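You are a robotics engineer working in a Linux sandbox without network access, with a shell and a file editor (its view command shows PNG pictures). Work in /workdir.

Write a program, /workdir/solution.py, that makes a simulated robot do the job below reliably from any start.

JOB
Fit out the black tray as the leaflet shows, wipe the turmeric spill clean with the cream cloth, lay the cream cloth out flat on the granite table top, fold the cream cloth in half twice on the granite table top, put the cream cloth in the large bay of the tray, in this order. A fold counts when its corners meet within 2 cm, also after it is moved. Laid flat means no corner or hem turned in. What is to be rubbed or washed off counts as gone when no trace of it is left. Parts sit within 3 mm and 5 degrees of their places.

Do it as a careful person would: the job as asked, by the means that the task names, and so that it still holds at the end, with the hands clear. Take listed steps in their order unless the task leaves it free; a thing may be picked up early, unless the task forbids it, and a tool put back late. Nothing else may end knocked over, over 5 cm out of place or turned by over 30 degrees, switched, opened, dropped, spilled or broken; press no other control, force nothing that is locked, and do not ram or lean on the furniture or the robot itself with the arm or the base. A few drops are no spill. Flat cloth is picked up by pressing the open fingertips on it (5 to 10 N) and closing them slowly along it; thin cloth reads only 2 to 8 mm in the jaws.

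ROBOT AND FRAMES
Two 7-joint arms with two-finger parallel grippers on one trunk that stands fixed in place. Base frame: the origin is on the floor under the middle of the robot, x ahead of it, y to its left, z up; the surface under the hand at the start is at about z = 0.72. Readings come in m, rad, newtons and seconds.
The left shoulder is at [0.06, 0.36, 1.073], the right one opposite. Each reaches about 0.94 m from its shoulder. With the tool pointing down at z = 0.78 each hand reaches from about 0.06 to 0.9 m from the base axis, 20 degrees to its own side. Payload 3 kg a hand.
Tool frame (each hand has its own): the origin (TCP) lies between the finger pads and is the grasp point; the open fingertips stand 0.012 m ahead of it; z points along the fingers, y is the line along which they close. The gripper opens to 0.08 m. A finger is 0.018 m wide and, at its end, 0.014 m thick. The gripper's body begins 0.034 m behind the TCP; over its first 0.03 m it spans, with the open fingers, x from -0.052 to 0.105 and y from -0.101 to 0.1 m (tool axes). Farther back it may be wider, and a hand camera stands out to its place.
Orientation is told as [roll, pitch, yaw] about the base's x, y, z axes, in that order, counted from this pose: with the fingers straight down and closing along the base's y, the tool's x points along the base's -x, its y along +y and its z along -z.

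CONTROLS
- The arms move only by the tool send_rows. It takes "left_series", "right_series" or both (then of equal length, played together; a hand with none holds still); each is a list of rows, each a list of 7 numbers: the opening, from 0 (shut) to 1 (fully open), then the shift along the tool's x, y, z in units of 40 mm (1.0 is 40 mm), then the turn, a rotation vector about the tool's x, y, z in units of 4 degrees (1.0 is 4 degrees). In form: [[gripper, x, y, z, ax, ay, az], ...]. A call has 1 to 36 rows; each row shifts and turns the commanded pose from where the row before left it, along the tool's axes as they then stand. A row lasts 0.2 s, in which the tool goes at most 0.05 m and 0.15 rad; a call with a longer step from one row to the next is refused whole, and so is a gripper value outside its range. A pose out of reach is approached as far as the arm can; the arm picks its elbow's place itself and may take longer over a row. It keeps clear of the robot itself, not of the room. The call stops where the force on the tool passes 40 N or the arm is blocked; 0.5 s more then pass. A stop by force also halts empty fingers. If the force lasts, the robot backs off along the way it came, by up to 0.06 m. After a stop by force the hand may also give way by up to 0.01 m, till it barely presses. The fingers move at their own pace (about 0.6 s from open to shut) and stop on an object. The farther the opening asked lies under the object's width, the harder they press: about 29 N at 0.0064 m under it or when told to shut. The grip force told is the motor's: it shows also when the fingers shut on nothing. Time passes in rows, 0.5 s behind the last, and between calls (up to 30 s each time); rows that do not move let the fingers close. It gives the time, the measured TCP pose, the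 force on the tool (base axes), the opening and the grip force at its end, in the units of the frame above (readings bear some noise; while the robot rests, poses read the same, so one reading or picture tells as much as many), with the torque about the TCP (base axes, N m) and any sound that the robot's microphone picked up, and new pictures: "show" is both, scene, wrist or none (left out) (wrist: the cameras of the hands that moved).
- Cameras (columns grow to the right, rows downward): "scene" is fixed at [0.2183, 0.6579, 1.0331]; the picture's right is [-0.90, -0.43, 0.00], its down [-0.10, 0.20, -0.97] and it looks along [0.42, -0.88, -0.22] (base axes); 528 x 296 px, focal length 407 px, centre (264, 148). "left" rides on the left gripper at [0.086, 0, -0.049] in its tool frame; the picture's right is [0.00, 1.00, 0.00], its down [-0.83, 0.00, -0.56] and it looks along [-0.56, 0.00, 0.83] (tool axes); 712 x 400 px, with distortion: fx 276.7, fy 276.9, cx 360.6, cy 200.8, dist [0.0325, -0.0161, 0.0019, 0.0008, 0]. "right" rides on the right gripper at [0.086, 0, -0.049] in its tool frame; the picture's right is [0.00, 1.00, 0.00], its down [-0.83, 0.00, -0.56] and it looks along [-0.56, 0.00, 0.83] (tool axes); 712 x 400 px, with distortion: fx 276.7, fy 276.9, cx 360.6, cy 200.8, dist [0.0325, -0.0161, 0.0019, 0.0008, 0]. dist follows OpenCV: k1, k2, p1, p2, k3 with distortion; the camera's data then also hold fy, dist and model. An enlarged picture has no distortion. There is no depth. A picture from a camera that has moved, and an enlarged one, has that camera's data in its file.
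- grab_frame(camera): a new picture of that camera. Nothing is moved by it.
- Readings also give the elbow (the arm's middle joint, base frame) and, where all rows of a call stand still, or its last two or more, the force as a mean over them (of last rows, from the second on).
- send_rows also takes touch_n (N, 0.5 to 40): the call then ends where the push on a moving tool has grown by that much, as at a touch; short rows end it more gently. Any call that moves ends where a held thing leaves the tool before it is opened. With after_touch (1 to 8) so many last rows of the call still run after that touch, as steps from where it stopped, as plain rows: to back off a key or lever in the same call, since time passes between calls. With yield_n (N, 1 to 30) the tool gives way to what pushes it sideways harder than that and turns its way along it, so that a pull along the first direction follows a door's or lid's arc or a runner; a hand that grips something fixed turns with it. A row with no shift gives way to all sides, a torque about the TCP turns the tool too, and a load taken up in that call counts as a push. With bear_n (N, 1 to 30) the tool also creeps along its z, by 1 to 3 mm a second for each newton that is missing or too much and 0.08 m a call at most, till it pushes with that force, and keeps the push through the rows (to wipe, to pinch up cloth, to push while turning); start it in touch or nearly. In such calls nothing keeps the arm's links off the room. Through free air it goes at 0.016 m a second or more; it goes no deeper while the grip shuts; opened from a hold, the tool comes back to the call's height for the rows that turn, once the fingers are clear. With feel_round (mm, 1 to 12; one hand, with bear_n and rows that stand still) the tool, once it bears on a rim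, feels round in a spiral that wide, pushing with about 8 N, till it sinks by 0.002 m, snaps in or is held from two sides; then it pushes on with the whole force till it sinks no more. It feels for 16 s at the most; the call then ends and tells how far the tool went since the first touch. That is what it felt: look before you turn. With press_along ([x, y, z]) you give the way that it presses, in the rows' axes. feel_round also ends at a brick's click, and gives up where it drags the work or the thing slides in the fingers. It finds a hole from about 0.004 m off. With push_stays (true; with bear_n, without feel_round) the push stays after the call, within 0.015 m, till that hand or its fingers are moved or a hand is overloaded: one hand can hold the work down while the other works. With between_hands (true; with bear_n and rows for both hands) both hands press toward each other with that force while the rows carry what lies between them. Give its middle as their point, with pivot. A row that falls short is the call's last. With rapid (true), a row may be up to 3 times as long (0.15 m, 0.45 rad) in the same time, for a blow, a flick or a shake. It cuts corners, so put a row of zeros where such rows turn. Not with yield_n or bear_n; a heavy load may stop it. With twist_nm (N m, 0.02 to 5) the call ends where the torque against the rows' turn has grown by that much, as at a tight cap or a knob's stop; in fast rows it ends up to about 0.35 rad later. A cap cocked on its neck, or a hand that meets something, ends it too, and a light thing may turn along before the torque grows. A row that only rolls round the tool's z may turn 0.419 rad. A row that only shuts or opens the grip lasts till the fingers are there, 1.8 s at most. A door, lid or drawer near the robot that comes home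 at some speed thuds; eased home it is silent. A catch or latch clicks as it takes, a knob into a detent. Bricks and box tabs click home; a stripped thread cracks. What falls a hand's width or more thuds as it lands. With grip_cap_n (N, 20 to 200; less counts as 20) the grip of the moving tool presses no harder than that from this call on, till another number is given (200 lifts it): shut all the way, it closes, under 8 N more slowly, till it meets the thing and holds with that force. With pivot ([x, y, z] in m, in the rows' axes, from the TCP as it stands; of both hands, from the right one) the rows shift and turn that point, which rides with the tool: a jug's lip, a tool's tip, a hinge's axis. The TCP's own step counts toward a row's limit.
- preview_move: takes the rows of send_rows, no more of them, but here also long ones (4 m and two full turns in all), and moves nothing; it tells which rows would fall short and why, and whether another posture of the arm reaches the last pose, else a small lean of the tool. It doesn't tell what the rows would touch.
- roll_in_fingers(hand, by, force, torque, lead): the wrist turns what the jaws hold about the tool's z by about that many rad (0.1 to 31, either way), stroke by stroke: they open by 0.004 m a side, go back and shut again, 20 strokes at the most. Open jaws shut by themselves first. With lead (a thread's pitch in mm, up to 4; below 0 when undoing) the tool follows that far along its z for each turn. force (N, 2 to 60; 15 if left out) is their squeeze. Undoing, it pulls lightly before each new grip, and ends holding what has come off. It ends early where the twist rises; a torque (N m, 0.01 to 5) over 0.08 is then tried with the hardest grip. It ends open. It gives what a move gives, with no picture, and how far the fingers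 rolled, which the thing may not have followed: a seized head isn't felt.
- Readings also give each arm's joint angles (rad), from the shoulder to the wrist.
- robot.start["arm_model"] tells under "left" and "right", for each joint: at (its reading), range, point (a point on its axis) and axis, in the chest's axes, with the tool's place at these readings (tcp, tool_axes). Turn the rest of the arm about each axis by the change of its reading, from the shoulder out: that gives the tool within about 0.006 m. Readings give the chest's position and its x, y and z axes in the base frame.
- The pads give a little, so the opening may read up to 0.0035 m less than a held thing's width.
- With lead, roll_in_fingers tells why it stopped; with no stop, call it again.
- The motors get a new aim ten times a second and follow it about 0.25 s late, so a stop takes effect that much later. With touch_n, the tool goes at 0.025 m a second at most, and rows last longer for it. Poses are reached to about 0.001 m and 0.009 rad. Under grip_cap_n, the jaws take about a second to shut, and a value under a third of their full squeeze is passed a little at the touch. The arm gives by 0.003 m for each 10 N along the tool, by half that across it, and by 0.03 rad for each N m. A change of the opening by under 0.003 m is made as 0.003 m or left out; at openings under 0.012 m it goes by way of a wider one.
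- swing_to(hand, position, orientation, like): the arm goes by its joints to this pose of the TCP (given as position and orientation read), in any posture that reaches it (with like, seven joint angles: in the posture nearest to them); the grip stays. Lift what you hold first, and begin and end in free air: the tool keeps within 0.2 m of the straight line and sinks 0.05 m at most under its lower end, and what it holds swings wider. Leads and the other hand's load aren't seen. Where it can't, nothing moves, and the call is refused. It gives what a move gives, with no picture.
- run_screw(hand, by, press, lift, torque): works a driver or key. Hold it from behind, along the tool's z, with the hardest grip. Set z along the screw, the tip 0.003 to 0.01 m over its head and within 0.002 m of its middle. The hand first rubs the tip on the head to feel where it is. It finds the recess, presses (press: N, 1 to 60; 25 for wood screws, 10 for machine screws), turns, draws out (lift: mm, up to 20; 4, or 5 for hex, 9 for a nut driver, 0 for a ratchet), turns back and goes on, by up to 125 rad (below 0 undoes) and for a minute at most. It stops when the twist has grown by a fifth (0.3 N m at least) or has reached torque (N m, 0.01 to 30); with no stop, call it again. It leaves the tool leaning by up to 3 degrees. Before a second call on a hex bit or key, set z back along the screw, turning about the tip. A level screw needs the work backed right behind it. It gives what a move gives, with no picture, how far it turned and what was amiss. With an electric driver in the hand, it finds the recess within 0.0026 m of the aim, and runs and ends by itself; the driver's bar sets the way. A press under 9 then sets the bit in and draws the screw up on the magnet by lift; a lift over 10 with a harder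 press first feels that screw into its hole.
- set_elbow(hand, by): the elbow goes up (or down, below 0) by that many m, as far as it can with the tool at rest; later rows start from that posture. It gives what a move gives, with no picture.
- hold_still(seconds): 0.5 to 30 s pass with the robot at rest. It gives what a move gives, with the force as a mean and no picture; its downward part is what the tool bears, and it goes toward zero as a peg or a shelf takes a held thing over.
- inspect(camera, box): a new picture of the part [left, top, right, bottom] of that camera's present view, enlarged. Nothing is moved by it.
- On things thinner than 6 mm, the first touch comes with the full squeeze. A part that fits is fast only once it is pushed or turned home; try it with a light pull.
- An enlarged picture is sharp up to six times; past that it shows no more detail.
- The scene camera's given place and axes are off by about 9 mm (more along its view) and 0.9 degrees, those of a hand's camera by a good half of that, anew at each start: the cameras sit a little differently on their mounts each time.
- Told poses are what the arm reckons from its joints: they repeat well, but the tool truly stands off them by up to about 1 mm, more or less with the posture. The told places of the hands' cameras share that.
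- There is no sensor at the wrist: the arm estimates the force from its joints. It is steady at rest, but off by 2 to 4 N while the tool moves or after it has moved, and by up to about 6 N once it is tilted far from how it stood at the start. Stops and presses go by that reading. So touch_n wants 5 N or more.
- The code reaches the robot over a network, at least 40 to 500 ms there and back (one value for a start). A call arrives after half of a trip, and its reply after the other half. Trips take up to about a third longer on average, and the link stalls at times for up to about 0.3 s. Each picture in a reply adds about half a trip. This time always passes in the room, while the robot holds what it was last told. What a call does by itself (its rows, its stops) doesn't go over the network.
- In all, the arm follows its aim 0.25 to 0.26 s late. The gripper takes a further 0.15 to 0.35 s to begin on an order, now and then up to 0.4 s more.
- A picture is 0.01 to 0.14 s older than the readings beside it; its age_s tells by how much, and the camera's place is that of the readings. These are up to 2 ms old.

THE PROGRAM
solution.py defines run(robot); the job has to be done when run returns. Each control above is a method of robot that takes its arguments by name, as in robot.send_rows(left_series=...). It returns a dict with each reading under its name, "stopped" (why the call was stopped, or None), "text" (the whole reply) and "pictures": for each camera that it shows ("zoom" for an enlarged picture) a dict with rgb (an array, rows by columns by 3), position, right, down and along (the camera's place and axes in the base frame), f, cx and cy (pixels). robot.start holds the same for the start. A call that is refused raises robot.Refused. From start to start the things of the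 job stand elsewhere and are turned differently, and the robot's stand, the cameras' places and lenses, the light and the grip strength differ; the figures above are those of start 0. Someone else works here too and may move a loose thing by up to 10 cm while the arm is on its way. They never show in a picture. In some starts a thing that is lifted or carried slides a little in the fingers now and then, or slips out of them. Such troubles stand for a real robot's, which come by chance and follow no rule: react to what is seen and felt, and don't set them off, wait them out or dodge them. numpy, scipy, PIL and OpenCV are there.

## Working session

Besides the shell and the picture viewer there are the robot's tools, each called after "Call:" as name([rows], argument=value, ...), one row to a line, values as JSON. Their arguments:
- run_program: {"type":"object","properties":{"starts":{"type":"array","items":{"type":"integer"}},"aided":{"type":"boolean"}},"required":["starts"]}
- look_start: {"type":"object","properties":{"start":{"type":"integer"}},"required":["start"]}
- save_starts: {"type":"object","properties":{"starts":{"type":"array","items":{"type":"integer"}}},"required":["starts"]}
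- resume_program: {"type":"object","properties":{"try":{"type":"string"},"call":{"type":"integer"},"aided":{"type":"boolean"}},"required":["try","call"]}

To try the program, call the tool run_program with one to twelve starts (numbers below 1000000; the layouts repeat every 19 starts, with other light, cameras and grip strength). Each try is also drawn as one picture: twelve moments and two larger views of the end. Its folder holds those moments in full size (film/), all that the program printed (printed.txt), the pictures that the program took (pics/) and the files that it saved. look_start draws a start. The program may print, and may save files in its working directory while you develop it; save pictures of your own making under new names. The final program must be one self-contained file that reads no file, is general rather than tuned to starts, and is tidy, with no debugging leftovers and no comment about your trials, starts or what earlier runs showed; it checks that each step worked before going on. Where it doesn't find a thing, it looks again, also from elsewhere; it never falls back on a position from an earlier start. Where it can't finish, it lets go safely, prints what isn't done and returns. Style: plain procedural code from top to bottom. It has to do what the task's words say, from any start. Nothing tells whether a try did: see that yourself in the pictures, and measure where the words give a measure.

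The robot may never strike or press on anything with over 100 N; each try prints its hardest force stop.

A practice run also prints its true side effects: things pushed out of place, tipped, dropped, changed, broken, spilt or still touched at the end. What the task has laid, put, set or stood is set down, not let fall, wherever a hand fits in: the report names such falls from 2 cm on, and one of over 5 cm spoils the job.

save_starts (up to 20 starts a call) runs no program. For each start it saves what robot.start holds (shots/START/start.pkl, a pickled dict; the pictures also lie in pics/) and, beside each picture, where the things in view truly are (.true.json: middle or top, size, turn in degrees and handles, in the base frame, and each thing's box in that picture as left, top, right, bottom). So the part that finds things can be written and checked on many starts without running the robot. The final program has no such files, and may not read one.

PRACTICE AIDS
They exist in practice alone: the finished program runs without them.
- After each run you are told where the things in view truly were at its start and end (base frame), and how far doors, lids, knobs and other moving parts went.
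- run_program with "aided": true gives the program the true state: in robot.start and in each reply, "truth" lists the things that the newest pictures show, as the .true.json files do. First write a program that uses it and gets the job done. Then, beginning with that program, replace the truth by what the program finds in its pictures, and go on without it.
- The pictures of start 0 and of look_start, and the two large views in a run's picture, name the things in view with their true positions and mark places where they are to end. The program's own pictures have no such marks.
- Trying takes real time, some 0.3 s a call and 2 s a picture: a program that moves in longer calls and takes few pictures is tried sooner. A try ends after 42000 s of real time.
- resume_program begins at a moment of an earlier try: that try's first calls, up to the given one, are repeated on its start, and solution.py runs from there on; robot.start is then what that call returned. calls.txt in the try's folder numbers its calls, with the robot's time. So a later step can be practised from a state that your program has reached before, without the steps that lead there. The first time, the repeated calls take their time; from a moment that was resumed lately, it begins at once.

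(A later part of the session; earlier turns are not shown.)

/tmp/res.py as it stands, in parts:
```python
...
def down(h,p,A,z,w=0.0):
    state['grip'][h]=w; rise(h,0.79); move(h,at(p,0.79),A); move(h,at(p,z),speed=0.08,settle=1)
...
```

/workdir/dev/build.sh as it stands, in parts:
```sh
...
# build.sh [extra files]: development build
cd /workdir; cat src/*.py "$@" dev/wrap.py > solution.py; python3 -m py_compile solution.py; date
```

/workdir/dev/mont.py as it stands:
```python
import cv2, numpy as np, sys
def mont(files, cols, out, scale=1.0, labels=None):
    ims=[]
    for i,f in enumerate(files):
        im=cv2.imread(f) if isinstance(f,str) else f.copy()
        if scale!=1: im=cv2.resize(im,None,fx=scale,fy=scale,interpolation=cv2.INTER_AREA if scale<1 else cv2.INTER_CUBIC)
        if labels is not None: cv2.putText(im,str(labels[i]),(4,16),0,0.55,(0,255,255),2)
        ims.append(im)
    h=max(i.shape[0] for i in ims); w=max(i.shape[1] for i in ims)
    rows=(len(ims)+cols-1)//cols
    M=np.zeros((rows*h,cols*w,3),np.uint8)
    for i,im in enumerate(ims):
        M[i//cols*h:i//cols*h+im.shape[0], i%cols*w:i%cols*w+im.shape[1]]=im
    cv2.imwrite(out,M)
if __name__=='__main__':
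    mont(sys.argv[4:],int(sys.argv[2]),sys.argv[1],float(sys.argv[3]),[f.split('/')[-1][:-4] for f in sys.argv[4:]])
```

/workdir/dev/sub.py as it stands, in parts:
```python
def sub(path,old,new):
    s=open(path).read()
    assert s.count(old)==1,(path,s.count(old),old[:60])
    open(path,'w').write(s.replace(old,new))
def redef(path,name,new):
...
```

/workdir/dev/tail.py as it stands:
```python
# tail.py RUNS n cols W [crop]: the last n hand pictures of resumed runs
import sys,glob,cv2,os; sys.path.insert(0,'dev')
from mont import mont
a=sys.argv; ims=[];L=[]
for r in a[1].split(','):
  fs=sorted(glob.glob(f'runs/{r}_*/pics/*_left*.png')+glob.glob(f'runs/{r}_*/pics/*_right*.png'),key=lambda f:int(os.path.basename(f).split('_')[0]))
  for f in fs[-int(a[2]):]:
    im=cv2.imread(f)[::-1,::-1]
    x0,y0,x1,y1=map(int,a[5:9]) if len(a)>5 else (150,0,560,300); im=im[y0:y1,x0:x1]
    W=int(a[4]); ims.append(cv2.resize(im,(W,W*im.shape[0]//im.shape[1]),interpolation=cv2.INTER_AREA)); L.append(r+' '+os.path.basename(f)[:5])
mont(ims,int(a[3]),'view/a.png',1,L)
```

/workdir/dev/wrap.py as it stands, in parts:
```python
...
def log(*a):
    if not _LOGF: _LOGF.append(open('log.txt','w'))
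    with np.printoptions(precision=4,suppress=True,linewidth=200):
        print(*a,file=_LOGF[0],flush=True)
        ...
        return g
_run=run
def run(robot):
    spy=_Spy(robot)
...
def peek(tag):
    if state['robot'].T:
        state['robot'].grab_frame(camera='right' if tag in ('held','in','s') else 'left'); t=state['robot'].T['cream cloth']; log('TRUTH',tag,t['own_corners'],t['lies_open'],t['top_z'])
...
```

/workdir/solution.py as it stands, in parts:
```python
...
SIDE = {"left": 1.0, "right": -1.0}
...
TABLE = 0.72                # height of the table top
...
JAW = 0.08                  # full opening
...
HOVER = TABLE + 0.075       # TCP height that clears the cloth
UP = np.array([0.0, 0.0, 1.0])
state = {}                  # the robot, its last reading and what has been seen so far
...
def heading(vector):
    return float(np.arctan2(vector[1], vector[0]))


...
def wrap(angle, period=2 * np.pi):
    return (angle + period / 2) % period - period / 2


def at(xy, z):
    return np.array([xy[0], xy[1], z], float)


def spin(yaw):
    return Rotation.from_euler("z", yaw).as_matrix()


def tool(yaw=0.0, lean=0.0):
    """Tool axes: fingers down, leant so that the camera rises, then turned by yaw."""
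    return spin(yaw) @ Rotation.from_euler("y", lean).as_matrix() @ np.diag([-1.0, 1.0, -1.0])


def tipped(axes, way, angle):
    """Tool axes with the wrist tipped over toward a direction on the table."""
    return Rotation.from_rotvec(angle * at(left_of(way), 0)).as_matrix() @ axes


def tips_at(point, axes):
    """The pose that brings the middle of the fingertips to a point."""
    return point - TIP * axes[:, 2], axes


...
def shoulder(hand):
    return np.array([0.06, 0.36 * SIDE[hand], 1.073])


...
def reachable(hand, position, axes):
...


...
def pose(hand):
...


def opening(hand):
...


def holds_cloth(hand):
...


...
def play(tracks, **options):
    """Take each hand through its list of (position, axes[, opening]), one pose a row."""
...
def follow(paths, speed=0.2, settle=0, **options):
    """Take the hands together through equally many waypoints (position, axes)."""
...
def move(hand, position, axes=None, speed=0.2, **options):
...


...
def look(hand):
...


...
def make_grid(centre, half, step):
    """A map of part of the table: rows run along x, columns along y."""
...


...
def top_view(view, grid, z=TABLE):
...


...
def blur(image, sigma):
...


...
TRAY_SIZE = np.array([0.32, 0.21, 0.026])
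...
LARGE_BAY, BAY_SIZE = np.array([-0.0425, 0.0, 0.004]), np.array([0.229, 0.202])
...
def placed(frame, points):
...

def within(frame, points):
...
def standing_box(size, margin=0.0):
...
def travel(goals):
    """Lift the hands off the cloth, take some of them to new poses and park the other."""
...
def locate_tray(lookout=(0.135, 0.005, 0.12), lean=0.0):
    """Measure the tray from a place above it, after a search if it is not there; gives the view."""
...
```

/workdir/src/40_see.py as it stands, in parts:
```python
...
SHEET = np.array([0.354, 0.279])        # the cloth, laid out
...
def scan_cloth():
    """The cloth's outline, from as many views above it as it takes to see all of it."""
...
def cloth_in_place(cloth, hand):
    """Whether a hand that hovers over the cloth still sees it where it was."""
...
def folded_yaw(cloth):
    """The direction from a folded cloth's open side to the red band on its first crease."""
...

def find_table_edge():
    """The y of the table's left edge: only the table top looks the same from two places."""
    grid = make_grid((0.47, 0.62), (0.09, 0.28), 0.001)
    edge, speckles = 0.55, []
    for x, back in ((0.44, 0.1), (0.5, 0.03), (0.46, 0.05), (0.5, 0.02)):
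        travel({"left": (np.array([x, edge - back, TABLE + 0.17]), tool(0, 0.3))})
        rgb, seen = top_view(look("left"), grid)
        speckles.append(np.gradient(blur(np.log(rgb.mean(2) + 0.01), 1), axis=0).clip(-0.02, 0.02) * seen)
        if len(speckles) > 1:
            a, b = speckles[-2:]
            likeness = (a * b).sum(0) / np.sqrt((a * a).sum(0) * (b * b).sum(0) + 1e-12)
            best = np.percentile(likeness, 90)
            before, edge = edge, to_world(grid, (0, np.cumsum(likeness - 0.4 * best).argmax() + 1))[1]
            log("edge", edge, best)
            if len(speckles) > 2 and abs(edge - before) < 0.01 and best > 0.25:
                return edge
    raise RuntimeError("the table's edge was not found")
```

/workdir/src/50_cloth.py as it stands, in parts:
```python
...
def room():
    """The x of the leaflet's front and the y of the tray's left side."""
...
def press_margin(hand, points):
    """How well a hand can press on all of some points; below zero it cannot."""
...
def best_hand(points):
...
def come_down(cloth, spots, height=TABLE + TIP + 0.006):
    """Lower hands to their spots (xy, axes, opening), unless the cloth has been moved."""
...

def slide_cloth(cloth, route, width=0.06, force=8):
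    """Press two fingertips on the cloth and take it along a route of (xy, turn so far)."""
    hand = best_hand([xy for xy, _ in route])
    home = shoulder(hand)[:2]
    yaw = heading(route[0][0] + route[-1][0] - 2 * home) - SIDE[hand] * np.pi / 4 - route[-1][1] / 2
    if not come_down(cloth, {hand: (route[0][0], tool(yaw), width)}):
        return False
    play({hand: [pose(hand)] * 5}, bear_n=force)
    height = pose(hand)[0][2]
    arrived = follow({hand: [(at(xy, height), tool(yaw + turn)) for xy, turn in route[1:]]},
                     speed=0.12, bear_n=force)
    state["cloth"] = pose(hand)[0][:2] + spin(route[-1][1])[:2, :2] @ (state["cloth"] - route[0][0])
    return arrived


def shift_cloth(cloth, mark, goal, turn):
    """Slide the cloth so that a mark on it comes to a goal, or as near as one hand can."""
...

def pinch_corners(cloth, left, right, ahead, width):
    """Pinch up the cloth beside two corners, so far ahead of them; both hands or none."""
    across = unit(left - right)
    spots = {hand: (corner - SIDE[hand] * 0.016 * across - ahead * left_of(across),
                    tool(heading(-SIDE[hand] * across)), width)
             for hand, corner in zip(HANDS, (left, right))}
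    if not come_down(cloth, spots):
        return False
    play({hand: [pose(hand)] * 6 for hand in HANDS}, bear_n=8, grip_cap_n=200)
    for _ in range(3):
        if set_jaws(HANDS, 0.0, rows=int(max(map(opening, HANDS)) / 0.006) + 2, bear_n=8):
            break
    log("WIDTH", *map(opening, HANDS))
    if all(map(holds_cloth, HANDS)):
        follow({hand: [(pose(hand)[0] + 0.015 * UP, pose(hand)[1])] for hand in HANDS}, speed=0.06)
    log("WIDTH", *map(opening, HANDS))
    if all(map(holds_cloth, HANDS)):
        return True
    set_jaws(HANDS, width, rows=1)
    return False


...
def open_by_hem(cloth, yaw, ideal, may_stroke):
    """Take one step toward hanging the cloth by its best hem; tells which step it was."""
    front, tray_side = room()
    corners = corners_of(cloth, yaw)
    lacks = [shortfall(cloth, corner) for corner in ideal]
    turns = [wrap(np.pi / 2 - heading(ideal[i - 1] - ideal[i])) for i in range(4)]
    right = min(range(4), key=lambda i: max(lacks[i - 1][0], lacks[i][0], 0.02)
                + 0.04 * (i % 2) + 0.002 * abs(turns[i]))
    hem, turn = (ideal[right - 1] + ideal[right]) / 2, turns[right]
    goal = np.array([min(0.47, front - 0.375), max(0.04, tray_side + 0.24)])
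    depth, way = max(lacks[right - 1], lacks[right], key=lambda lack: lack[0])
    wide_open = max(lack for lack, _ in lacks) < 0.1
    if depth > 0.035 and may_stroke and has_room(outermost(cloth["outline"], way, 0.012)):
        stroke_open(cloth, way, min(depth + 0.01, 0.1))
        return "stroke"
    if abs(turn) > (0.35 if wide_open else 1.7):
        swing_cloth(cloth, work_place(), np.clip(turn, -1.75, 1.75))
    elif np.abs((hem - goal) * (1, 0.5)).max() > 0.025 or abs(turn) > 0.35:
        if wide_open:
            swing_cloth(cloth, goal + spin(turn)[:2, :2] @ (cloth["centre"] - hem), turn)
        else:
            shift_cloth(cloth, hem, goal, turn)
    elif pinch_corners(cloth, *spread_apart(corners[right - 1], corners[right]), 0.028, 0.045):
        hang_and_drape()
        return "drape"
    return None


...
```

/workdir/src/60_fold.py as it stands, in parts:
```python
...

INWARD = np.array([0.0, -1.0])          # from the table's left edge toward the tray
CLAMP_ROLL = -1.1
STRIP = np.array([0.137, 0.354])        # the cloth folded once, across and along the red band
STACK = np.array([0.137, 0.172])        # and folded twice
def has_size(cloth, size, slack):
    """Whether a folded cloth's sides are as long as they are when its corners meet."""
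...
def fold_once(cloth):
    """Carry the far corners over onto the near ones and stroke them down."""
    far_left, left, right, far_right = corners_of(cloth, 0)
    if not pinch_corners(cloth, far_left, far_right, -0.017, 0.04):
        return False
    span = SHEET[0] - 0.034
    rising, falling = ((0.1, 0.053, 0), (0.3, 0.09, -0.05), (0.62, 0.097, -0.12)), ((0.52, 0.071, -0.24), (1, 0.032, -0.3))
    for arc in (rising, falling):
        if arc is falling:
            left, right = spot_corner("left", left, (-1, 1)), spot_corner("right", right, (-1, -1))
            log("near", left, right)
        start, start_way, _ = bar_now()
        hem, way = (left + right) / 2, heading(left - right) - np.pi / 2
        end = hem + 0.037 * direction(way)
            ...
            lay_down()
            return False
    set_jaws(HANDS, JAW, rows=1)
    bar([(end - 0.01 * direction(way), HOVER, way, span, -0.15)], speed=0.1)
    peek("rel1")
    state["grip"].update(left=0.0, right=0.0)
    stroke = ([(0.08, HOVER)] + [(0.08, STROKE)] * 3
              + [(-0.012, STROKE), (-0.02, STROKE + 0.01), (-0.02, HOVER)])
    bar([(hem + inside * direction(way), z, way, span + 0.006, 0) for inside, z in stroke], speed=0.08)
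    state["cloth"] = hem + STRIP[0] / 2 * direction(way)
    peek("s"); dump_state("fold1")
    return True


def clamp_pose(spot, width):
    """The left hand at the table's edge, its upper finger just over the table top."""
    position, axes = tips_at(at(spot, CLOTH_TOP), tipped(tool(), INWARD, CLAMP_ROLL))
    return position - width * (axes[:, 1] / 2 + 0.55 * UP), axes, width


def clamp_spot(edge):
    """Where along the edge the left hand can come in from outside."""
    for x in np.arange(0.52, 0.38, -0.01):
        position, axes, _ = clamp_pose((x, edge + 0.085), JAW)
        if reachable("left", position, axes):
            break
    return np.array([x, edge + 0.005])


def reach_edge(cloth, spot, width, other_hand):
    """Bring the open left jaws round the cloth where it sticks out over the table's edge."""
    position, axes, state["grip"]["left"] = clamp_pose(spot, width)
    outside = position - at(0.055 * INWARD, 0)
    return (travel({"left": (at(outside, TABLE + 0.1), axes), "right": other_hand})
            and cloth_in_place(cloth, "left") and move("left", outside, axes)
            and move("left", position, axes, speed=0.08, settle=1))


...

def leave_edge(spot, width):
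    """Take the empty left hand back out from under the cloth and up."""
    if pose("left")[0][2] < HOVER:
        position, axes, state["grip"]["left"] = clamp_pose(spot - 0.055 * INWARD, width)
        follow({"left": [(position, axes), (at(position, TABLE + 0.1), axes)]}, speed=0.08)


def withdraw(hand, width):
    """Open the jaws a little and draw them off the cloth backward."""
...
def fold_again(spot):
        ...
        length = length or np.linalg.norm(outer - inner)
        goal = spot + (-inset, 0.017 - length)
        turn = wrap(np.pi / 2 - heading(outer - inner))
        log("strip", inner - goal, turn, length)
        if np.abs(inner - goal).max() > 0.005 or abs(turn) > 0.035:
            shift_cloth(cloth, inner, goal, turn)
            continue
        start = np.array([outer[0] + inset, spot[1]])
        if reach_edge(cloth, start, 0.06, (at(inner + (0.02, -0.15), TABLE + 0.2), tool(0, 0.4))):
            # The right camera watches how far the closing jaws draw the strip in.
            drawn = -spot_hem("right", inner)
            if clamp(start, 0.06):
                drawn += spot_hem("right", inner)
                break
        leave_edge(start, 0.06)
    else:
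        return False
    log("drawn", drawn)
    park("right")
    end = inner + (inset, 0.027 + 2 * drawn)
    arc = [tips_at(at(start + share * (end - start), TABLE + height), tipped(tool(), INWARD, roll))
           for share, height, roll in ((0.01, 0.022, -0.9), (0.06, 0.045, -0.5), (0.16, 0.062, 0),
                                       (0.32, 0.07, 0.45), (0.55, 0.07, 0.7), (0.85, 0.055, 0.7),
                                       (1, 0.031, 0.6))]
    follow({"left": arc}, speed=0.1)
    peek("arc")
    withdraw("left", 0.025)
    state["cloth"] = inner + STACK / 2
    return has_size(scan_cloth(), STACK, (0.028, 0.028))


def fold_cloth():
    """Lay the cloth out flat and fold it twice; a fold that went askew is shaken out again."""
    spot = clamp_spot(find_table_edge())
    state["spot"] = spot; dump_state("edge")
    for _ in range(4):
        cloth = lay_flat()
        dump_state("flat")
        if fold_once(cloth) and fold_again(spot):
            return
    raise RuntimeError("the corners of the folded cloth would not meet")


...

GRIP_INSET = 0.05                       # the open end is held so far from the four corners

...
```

View /workdir/view/a.png

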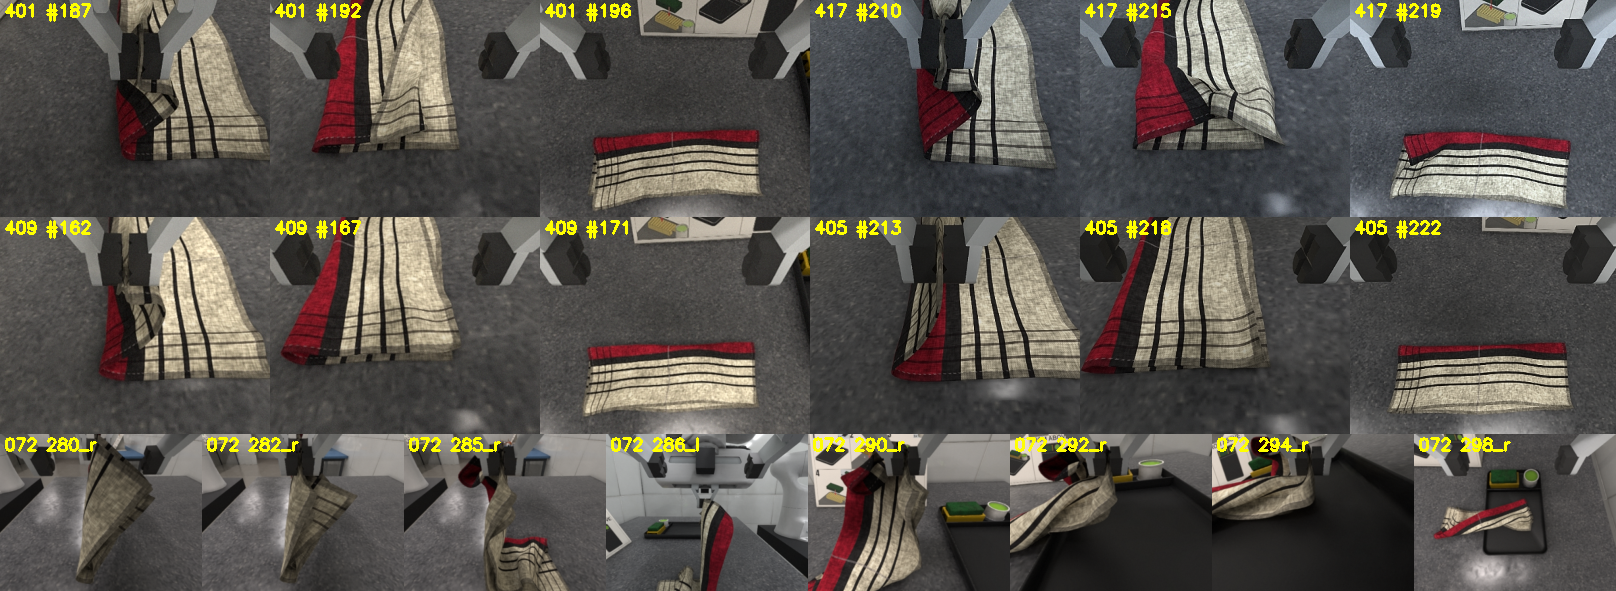

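```bash
cd /workdir && cp -r src src_076 && python3 - <<'EOF'
import sys; sys.path.insert(0,'dev')
from sub import sub,redef
F='src/60_fold.py'; C='src/50_cloth.py'; S='src/40_see.py'
redef(S,'find_table_edge','''
def find_table_edge(hand, ahead):
    """The y of the table's edge on a hand's side: only the top looks the same from two places."""
    side = int(SIDE[hand])
    grid = make_grid((ahead, 0.65 * side), (0.08, 0.3), 0.001)
    edge, speckles = 0.6, []
    for x, back in ((-0.02, 0.12), (0.04, 0.05), (0.0, 0.05), (0.04, 0.02), (-0.01, 0.03)):
        travel({hand: (np.array([ahead + x, (edge - back) * side, TABLE + 0.17]), tool(0, 0.3))})
        rgb, seen = top_view(look(hand), grid)
        ripple = np.gradient(blur(np.log(rgb.mean(2) + 0.01), 1), axis=0)
        speckles.append((ripple.clip(-0.02, 0.02) * seen)[:, ::side])
        if len(speckles) > 1:
            a, b = speckles[-2:]
            likeness = (a * b).sum(0) / np.sqrt((a * a).sum(0) * (b * b).sum(0) + 1e-12)
            best = np.percentile(likeness, 90)
            before, edge = edge, 0.351 + grid["step"] * np.cumsum(likeness - 0.4 * best).argmax()
            log("edge", edge, best)
            if len(speckles) > 2 and abs(edge - before) < 0.01 and best > 0.25:
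                return edge * side
    raise RuntimeError("the table's edge was not found")
''')
redef(C,'slide_cloth','''
def slide_cloth(cloth, route, width=0.06, force=8, axes=None):
    """Press two fingertips on the cloth and take it along a route of (xy, turn so far)."""
    hand = best_hand([xy for xy, _ in route])
    if axes is None:
        bearing = heading((route[0][0] + route[-1][0]) / 2 - shoulder(hand)[:2])
        axes = tool(bearing - SIDE[hand] * np.pi / 4 - route[-1][1] / 2)
    if not come_down(cloth, {hand: (route[0][0], axes, width)}):
        return False
    play({hand: [pose(hand)] * 5}, bear_n=force)
    height = pose(hand)[0][2]
    arrived = follow({hand: [(at(xy, height), spin(turn) @ axes) for xy, turn in route[1:]]},
                     speed=0.12, bear_n=force)
    state["cloth"] = pose(hand)[0][:2] + spin(route[-1][1])[:2, :2] @ (state["cloth"] - route[0][0])
    return arrived
''')
sub(C,'def pinch_corners(cloth, left, right, ahead, width):','def pinch_corners(cloth, left, right, inset, ahead, width):')
sub(C,'SIDE[hand] * 0.016 * across','SIDE[hand] * inset * across')
sub(C,'corners[right]), 0.028, 0.045)','corners[right]), 0.016, 0.028, 0.045)')
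sub(F,'far_right, -0.017, 0.04)','far_right, V["b"], -0.017, 0.04)')
sub(F,'span = SHEET[0] - 0.034','span = SHEET[0] - 2 * V["b"] - 0.004')
sub(F,'way, span + 0.006, 0)','way, SHEET[0] - 0.03, 0)')
sub(F,'''INWARD = np.array([0.0, -1.0])          # from the table's left edge toward the tray
CLAMP_ROLL = -1.1
''','''OUTWARD = {"left": np.array([0.0, 1.0]), "right": np.array([0.0, -1.0])}
CLAMP_ROLL = {"left": 1.1, "right": 0.9}
''')
redef(F,'clamp_pose','''
def edge_pose(hand, xy, height, roll):
    """A hand with its fingertips over a point and its wrist tipped toward its side of the table."""
    return tips_at(at(xy, TABLE + height), tipped(tool(), OUTWARD[hand], roll))


def clamp_pose(hand, spot, width):
    """A hand at the table's edge; as its jaws shut, the lower finger rises beside the edge."""
    position, axes = edge_pose(hand, spot, 0.003, CLAMP_ROLL[hand])
    sunk = np.sin(CLAMP_ROLL[hand]) - 0.34
    return position - width * (SIDE[hand] * axes[:, 1] / 2 + sunk * UP), axes, width
''')
redef(F,'clamp_spot','''
def clamp_spot(hand, farthest):
    """Where along the table's edge a hand can come in from outside."""
    y = find_table_edge(hand, min(farthest, 0.47)) + 0.005 * SIDE[hand]
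    for x in np.arange(farthest, farthest - 0.13, -0.01):
        if reachable(hand, *clamp_pose(hand, (x, y + 0.075 * SIDE[hand]), JAW)[:2]):
            break
    return np.array([x, y])
''')
redef(F,'reach_edge','''
def reach_edge(cloth, hand, spot, width, **other_hand):
    """Bring the open jaws round the cloth where it sticks out over the table's edge."""
    position, axes, state["grip"][hand] = clamp_pose(hand, spot, width)
    outside = position + at(0.055 * OUTWARD[hand], 0)
    return (travel({hand: (at(outside, TABLE + 0.1), axes), **other_hand})
            and cloth_in_place(cloth, hand) and move(hand, outside, axes)
            and move(hand, position, axes, speed=0.08, settle=1))
''')
redef(F,'clamp','''
def clamp(hand, spot, width):
    """Shut the jaws flat on all layers of the cloth."""
    play({hand: [clamp_pose(hand, spot, width * max(0, 1 - row / 7)) for row in range(1, 11)]})
    log("WIDTH", opening(hand))
    return holds_cloth(hand)
''')
redef(F,'leave_edge','''
def leave_edge(hand, spot, width):
    """Take the empty hand back out from under the cloth and up."""
    if pose(hand)[0][2] < HOVER:
        position, axes, state["grip"][hand] = clamp_pose(hand, spot + 0.055 * OUTWARD[hand], width)
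        follow({hand: [(position, axes), (at(position, TABLE + 0.1), axes)]}, speed=0.08)
''')
sub(F,'if reach_edge(cloth, start, 0.06, (at(inner + (0.02, -0.15), TABLE + 0.2), tool(0, 0.4))):','''lookout = at(inner + (0.02, -0.15), TABLE + 0.2), tool(0, 0.4)
        if reach_edge(cloth, "left", start, 0.06, right=lookout):''')
sub(F,'clamp(start, 0.06)','clamp("left", start, 0.06)')
sub(F,'leave_edge(start, 0.06)','leave_edge("left", start, 0.06)')
s=open(F).read(); a=s.index('    arc = [tips_at('); b=s.index('    follow({"left": arc}')
s=s[:a]+'''    arc = [edge_pose("left", start + share * (end - start), height, roll)
           for share, height, roll in ((0.01, 0.022, 0.9), (0.06, 0.045, 0.5), (0.16, 0.062, 0),
                                       (0.32, 0.07, -0.45), (0.55, 0.07, -0.7), (0.85, 0.055, -0.7),
                                       (1, 0.031, -0.6))]
'''+s[b:]
s=s.replace('clamp_spot(find_table_edge())','clamp_spot("left", 0.52)').replace('0.027 + 2 * drawn','V["short"] + 2 * drawn')
s=s[:s.index('GRIP_INSET =')]+'''def take_stack(spot, lane):
    """Slide the folded cloth past the tray till its open end sticks out over the table's right
    edge, and take it there."""
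    for _ in range(10):
        cloth = scan_cloth()
        centre, yaw = cloth["centre"], wrap(folded_yaw(cloth))
        square = (cloth["outline"] - centre) @ spin(yaw)[:2, :2]
        x = square[:, 0].min() + V["inset"]
        mark = np.array([x, square[abs(square[:, 0] - x) < 0.012, 1].min()])
        goal = spot - (0, V["over"]) - mark
        log("stack", centre - goal, yaw)
        if np.abs((centre - goal) * (0.3, 1)).max() < 0.004 and abs(yaw) < 0.08:
            start = np.array([centre[0] + spin(yaw)[0, :2] @ mark, spot[1]])
            if reach_edge(cloth, "right", start, JAW) and clamp("right", start, JAW):
                return start
            leave_edge("right", start, JAW)
        elif centre[1] > spot[1] + 0.15 and (abs(centre[0] - lane) > 0.02 or abs(yaw) > 0.15
                                             or press_margin("right", [centre]) < 0):
            shift_cloth(cloth, centre, np.array([lane, room()[1] + 0.2]), -yaw)
        else:
            route = [(centre, 0), (np.array([lane, min(centre[1], room()[1] + 0.1)]), -yaw),
                     (np.array([lane, goal[1] + 0.15]), -yaw)]
            route = route[:3 if centre[1] > goal[1] + 0.15 else 1] + [(goal, -yaw)]
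            slide_cloth(cloth, route, axes=tool(yaw, 0.25))
    raise RuntimeError("the folded cloth could not be taken up")


def lay_in_bay(start):
    """Turn the held cloth over toward the tray, draw it in over the rim and set it down."""
    tray = state["tray"]
    lane = LARGE_BAY[0] + V["inset"] - STACK[0] / 2
    rising = [edge_pose("right", start + (x, y), height, roll) for x, y, height, roll in V["rise"]]
    falling = [edge_pose("right", placed(tray, (lane, y, 0)), height, roll) for y, height, roll in V["fall"]]
    peek("held")
    follow({"right": rising}, speed=0.1)
    peek("s")
    follow({"right": falling[:2]}, speed=0.1)
    peek("s")
    follow({"right": falling[2:]}, speed=0.1)
    log("WIDTH", opening("right")); peek("in")
    state["cloth"] = placed(tray, LARGE_BAY)[:2]
    withdraw("right", 0.028)


def stow():
    """Bring the folded cloth into the large bay and see that it lies there, still folded."""
    state["grip"]["right"] = JAW
    locate_tray((0.0, 0.0, 0.24), 0.3)
    lane = placed(state["tray"], standing_box(TRAY_SIZE))[:, 0].min() - STACK[0] / 2 - 0.015
    spot = clamp_spot("right", lane)
    lay_in_bay(take_stack(spot, lane))
    cloth = scan_cloth()
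    outline = within(state["tray"], np.insert(cloth["outline"], 2, TABLE, axis=1)) - LARGE_BAY
    log("bay", outline.min(0), outline.max(0))
    if (abs(outline[:, :2]) > BAY_SIZE / 2 + 0.01).any():
        raise RuntimeError("the cloth did not come to lie in the bay")
    if not has_size(cloth, STACK, (0.028, 0.028)):
        raise RuntimeError("the cloth lies in the bay, but its folds have shifted")
'''
open(F,'w').write(s)
open('dev/wrap.py','a').write('''V=dict(b=0.02,short=0.022,inset=0.055,over=0.024,
  rise=((0,0.003,0.025,0.75),(0,0.019,0.055,0.45),(0.005,0.05,0.09,0),(0.04,0.1,0.12,-0.3)),
  fall=((-0.17,0.13,-0.5),(-0.09,0.1,-0.7),(0,0.06,-0.7),(0.056,0.035,-0.6)))
''')
sub('dev/wrap.py',"_run=run\n","_run=run\n")
EOF
grep STAGE runs/076_start399/log.txt; python3 dev/resume.py runs/076_start399/state_fold2.pkl 'stow(); dump_state("stowed")'; python3 dev/undef.py; python3 - <<'EOF'
import solution as s, numpy as np
for e in (0.62,0.67,0.72,0.77,0.82):
    s.find_table_edge=lambda h,a:-e
    print(e,s.clamp_spot('right',0.4),s.clamp_spot('right',0.45))
for e in (0.52,0.62,0.72):
    s.find_table_edge=lambda h,a:e
    print(e,s.clamp_spot('left',0.52))
EOF
```

```text
STAGE begun 5 16.3
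STAGE fitted 72 128.8
STAGE wiped 90 186.6
STAGE edge 96 193.4
STAGE flat 135 280.5
STAGE fold1 150 307.2
STAGE fold2 174 351.9
STAGE stowed 206 409.2
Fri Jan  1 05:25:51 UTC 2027
unused set()
0.62 [ 0.4   -0.625] [ 0.45  -0.625]
0.67 [ 0.4   -0.675] [ 0.45  -0.675]
0.72 [ 0.4   -0.725] [ 0.45  -0.725]
0.77 [ 0.4   -0.775] [ 0.45  -0.775]
0.82 [ 0.35  -0.825] [ 0.35  -0.825]
0.52 [0.52  0.525]
0.62 [0.52  0.625]
0.72 [0.45  0.725]
```

Call:
resume_program(try="076_start399", call=174, aided=true)

```text
start 399: the program ran to its end; ended at 428 s after 43 calls; force stops 0; side effects: wd cloth on the floor; picture: runs/077_start399/film.png
truly, at the start (base frame, m): yellow rack middle [0.742, -0.272, 0.734], turned -100.0 degrees; white soap tub middle [0.706, -0.069, 0.742], turned -57.0 degrees; green scourer middle [0.601, -0.287, 0.73], turned 88.0 degrees; cream cloth middle [0.582, 0.195, 0.725], its own corners [[0.594, 0.227, 0.725], [0.382, 0.143, 0.724], [0.515, 0.233, 0.722], [0.785, 0.244, 0.721]], 57% lying open; turmeric spill middle [0.59, -0.15, 0.72], turned -90.0 degrees; granite table top top [0.65, -0.15, 0.72], turned -90.0 degrees; large bay of the tray top [0.602, -0.485, 0.724], turned -90.0 degrees; black tray middle [0.645, -0.485, 0.733], turned -90.0 degrees
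truly, at the end (base frame, m): yellow rack middle [0.762, -0.447, 0.738], turned -90.0 degrees; white soap tub middle [0.763, -0.547, 0.746], turned -42.0 degrees; green scourer middle [0.763, -0.446, 0.762], turned 90.0 degrees; granite table top top [0.65, -0.15, 0.72], turned -90.0 degrees; large bay of the tray top [0.604, -0.484, 0.724], turned -90.0 degrees; black tray middle [0.647, -0.484, 0.733], turned -90.0 degrees
EXC RuntimeError: the cloth was not found
```

```bash
cd /workdir; sed -e 's/L \[0.3[78][0-9]*, 0.4[34][^R]*R/R/' -e 's/(\[\[.*//' runs/077_start399/log.txt | grep -v grab_frame | cut -c1-175; python3 dev/tail.py 077 6 3 530
```

```text
  #1 354.0 send_  L [0.3795, 0.4398, 0.9901] [-0.003, 0.0, 0.0] F[2.5, 1.0, -0.1] w0.08 
  #2 357.0 send_  R [0.6482, -0.4831, 0.9611] [0.003, 0.3, 0.005] F[1.4, -1.6, -1.4] w0.0794 
rim [ 0.6484 -0.4838  0.72  ] 0.29 [75. 70.] 195
  part rack [ 0.7597 -0.4488  0.724 ] 94.9 7.17 0.0
  #4 360.6 send_  R [0.3852, -0.4795, 0.8883] [0.004, 0.302, 0.004] F[1.3, -0.6, 1.3] w0.0794 
  #6 363.0 send_  R [0.4443, -0.5509, 0.8903] [-0.006, 0.297, -0.005] F[0.5, -1.8, -0.4] w0.0794 
edge 0.827 0.8560731
  #8 365.3 send_  R [0.4039, -0.7766, 0.8895] [0.0, 0.297, -0.003] F[1.1, -1.2, -0.1] w0.0794 
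edge 0.829 0.82249343
  #10 368.2 send_  L [0.5223, 0.2873, 1.0393] [0.002, 0.3, 0.0] F[1.2, 0.9, 0.8] w0.08 R [0.3787, -0.4408, 0.9907] [0.004, 0.004, -0.002] F[1.6, -1.3, -0.2] w0.0794 
stack [0.1784 1.0565] 0.0
  #12 372.4 send_  L [0.5243, 0.2892, 0.7946] [0.002, 0.005, -1.43] F[1.1, 2.5, -0.9] w0.0602 R [0.3806, -0.4386, 0.9901] [0.0, 0.002, 0.005] F[1.3, 0.1, 0.1] w0.0794 
unmoved [0, 0]
  #14 374.7 send_  L [0.5245, 0.2901, 0.7385] [-0.002, -0.005, -1.428] F[2.4, 0.4, 0.5] w0.0602 
  #15 376.4 send_ {'bear_n': 8} L [0.5254, 0.2896, 0.7366] [-0.005, -0.005, -1.429] F[0.6, 1.6, 7.6] w0.0602 
  #16 381.4 send_ {'bear_n': 8} L [0.404, -0.1774, 0.7368] [0.0, -0.001, -1.426] F[1.8, 4.1, 9.1] w0.0598 
  #17 382.7 send_  L [0.4034, -0.1768, 0.791] [0.005, 0.0, -1.427] F[0.8, 0.2, -0.9] w0.0602 
  #18 387.1 send_  R [0.4015, -0.1812, 1.0399] [-0.002, 0.295, -0.003] F[1.3, -1.7, -1.4] w0.0794 
stack [0.0586 0.5917] 0.025310972202762905
  #20 389.7 send_  R [0.4023, -0.1784, 0.7946] [-0.002, 0.253, 0.032] F[0.7, -1.7, -0.2] w0.0595 
unmoved [0, 0]
  #22 391.9 send_  R [0.4038, -0.1758, 0.7383] [0.002, 0.248, 0.024] F[2.0, -1.0, 3.5] w0.0595 
  #23 393.5 send_ {'bear_n': 8} R [0.4038, -0.1755, 0.7379] [0.0, 0.244, 0.023] F[0.9, -2.2, 8.8] w0.0595 
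  #24 399.6 send_ {'bear_n': 8} R [0.3432, -0.7692, 0.7386] [0.0, 0.253, 0.0] F[0.6, 0.3, 2.2] w0.0595 
  #25 401.0 send_  R [0.3429, -0.7697, 0.7937] [-0.002, 0.253, 0.0] F[0.8, -2.3, -1.4] w0.08 
  #26 403.1 send_  R [0.4006, -0.7715, 1.0407] [0.0, 0.298, -0.003] F[0.8, -1.4, 1.1] w0.08 
stack [-0.0031  0.098 ] 0.0
  #28 405.6 send_  R [0.3367, -0.7207, 0.795] [0.002, 0.251, 0.003] F[1.3, -1.8, -0.4] w0.0602 
unmoved [0, 0]
  #30 407.9 send_  R [0.3376, -0.7207, 0.7388] [0.003, 0.251, -0.004] F[1.8, -1.1, 0.5] w0.0602 
  #31 409.5 send_ {'bear_n': 8} R [0.3377, -0.721, 0.738] [0.003, 0.248, -0.003] F[2.9, -1.1, 9.2] w0.0602 
  #32 411.2 send_ {'bear_n': 8} R [0.341, -0.8181, 0.7378] [0.004, 0.253, 0.007] F[-0.3, 0.8, 9.9] w0.0605 
  #33 412.6 send_  R [0.3397, -0.8182, 0.7922] [0.003, 0.253, 0.005] F[0.2, -1.7, -1.0] w0.08 
  #34 414.7 send_  R [0.4006, -0.8154, 1.0397] [-0.005, 0.3, -0.005] F[0.6, -1.6, -0.8] w0.08 
  #36 418.4 send_  L [0.5498, 0.2493, 1.0392] [0.0, 0.302, 0.002] F[1.3, 0.3, -0.8] w0.08 R [0.3801, -0.4396, 0.9904] [-0.001, -0.002, 0.004] F[1.1, -1.5, -0.6] w0.08 
  #38 422.1 send_  R [0.5509, -0.1516, 1.0396] [0.0, 0.3, -0.007] F[1.4, -1.2, -0.7] w0.08 
  #40 425.0 send_  L [0.5, 0.5506, 1.0403] [-0.002, 0.297, -0.002] F[0.9, 0.8, -1.3] w0.08 R [0.38, -0.4401, 0.9905] [0.005, 0.005, 0.002] F[0.7, 0.6, 0.2] w0.08 
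  #42 427.9 send_  L [0.7002, 0.3005, 1.0411] [-0.002, 0.297, -0.002] F[1.3, 1.6, -0.4] w0.08 R [0.3801, -0.44, 0.99] [-0.004, 0.002, 0.002] F[1.1, -0.6, -0.1] w0.08 
Traceback (most recent call last):
  File "solution.py", line 1785, in run
    try: _run(spy)
         ~~~~^^^^^
  File "solution.py", line 1753, in run
    stow(); dump_state("stowed")
    ~~~~^^
  File "solution.py", line 1708, in stow
    lay_in_bay(take_stack(spot, lane))
               ~~~~~~~~~~^^^^^^^^^^^^
  File "solution.py", line 1662, in take_stack
    cloth = scan_cloth()
  File "solution.py", line 1088, in scan_cloth
    raise RuntimeError("the cloth was not found")
RuntimeError: the cloth was not found

wall 349.18310284614563
```

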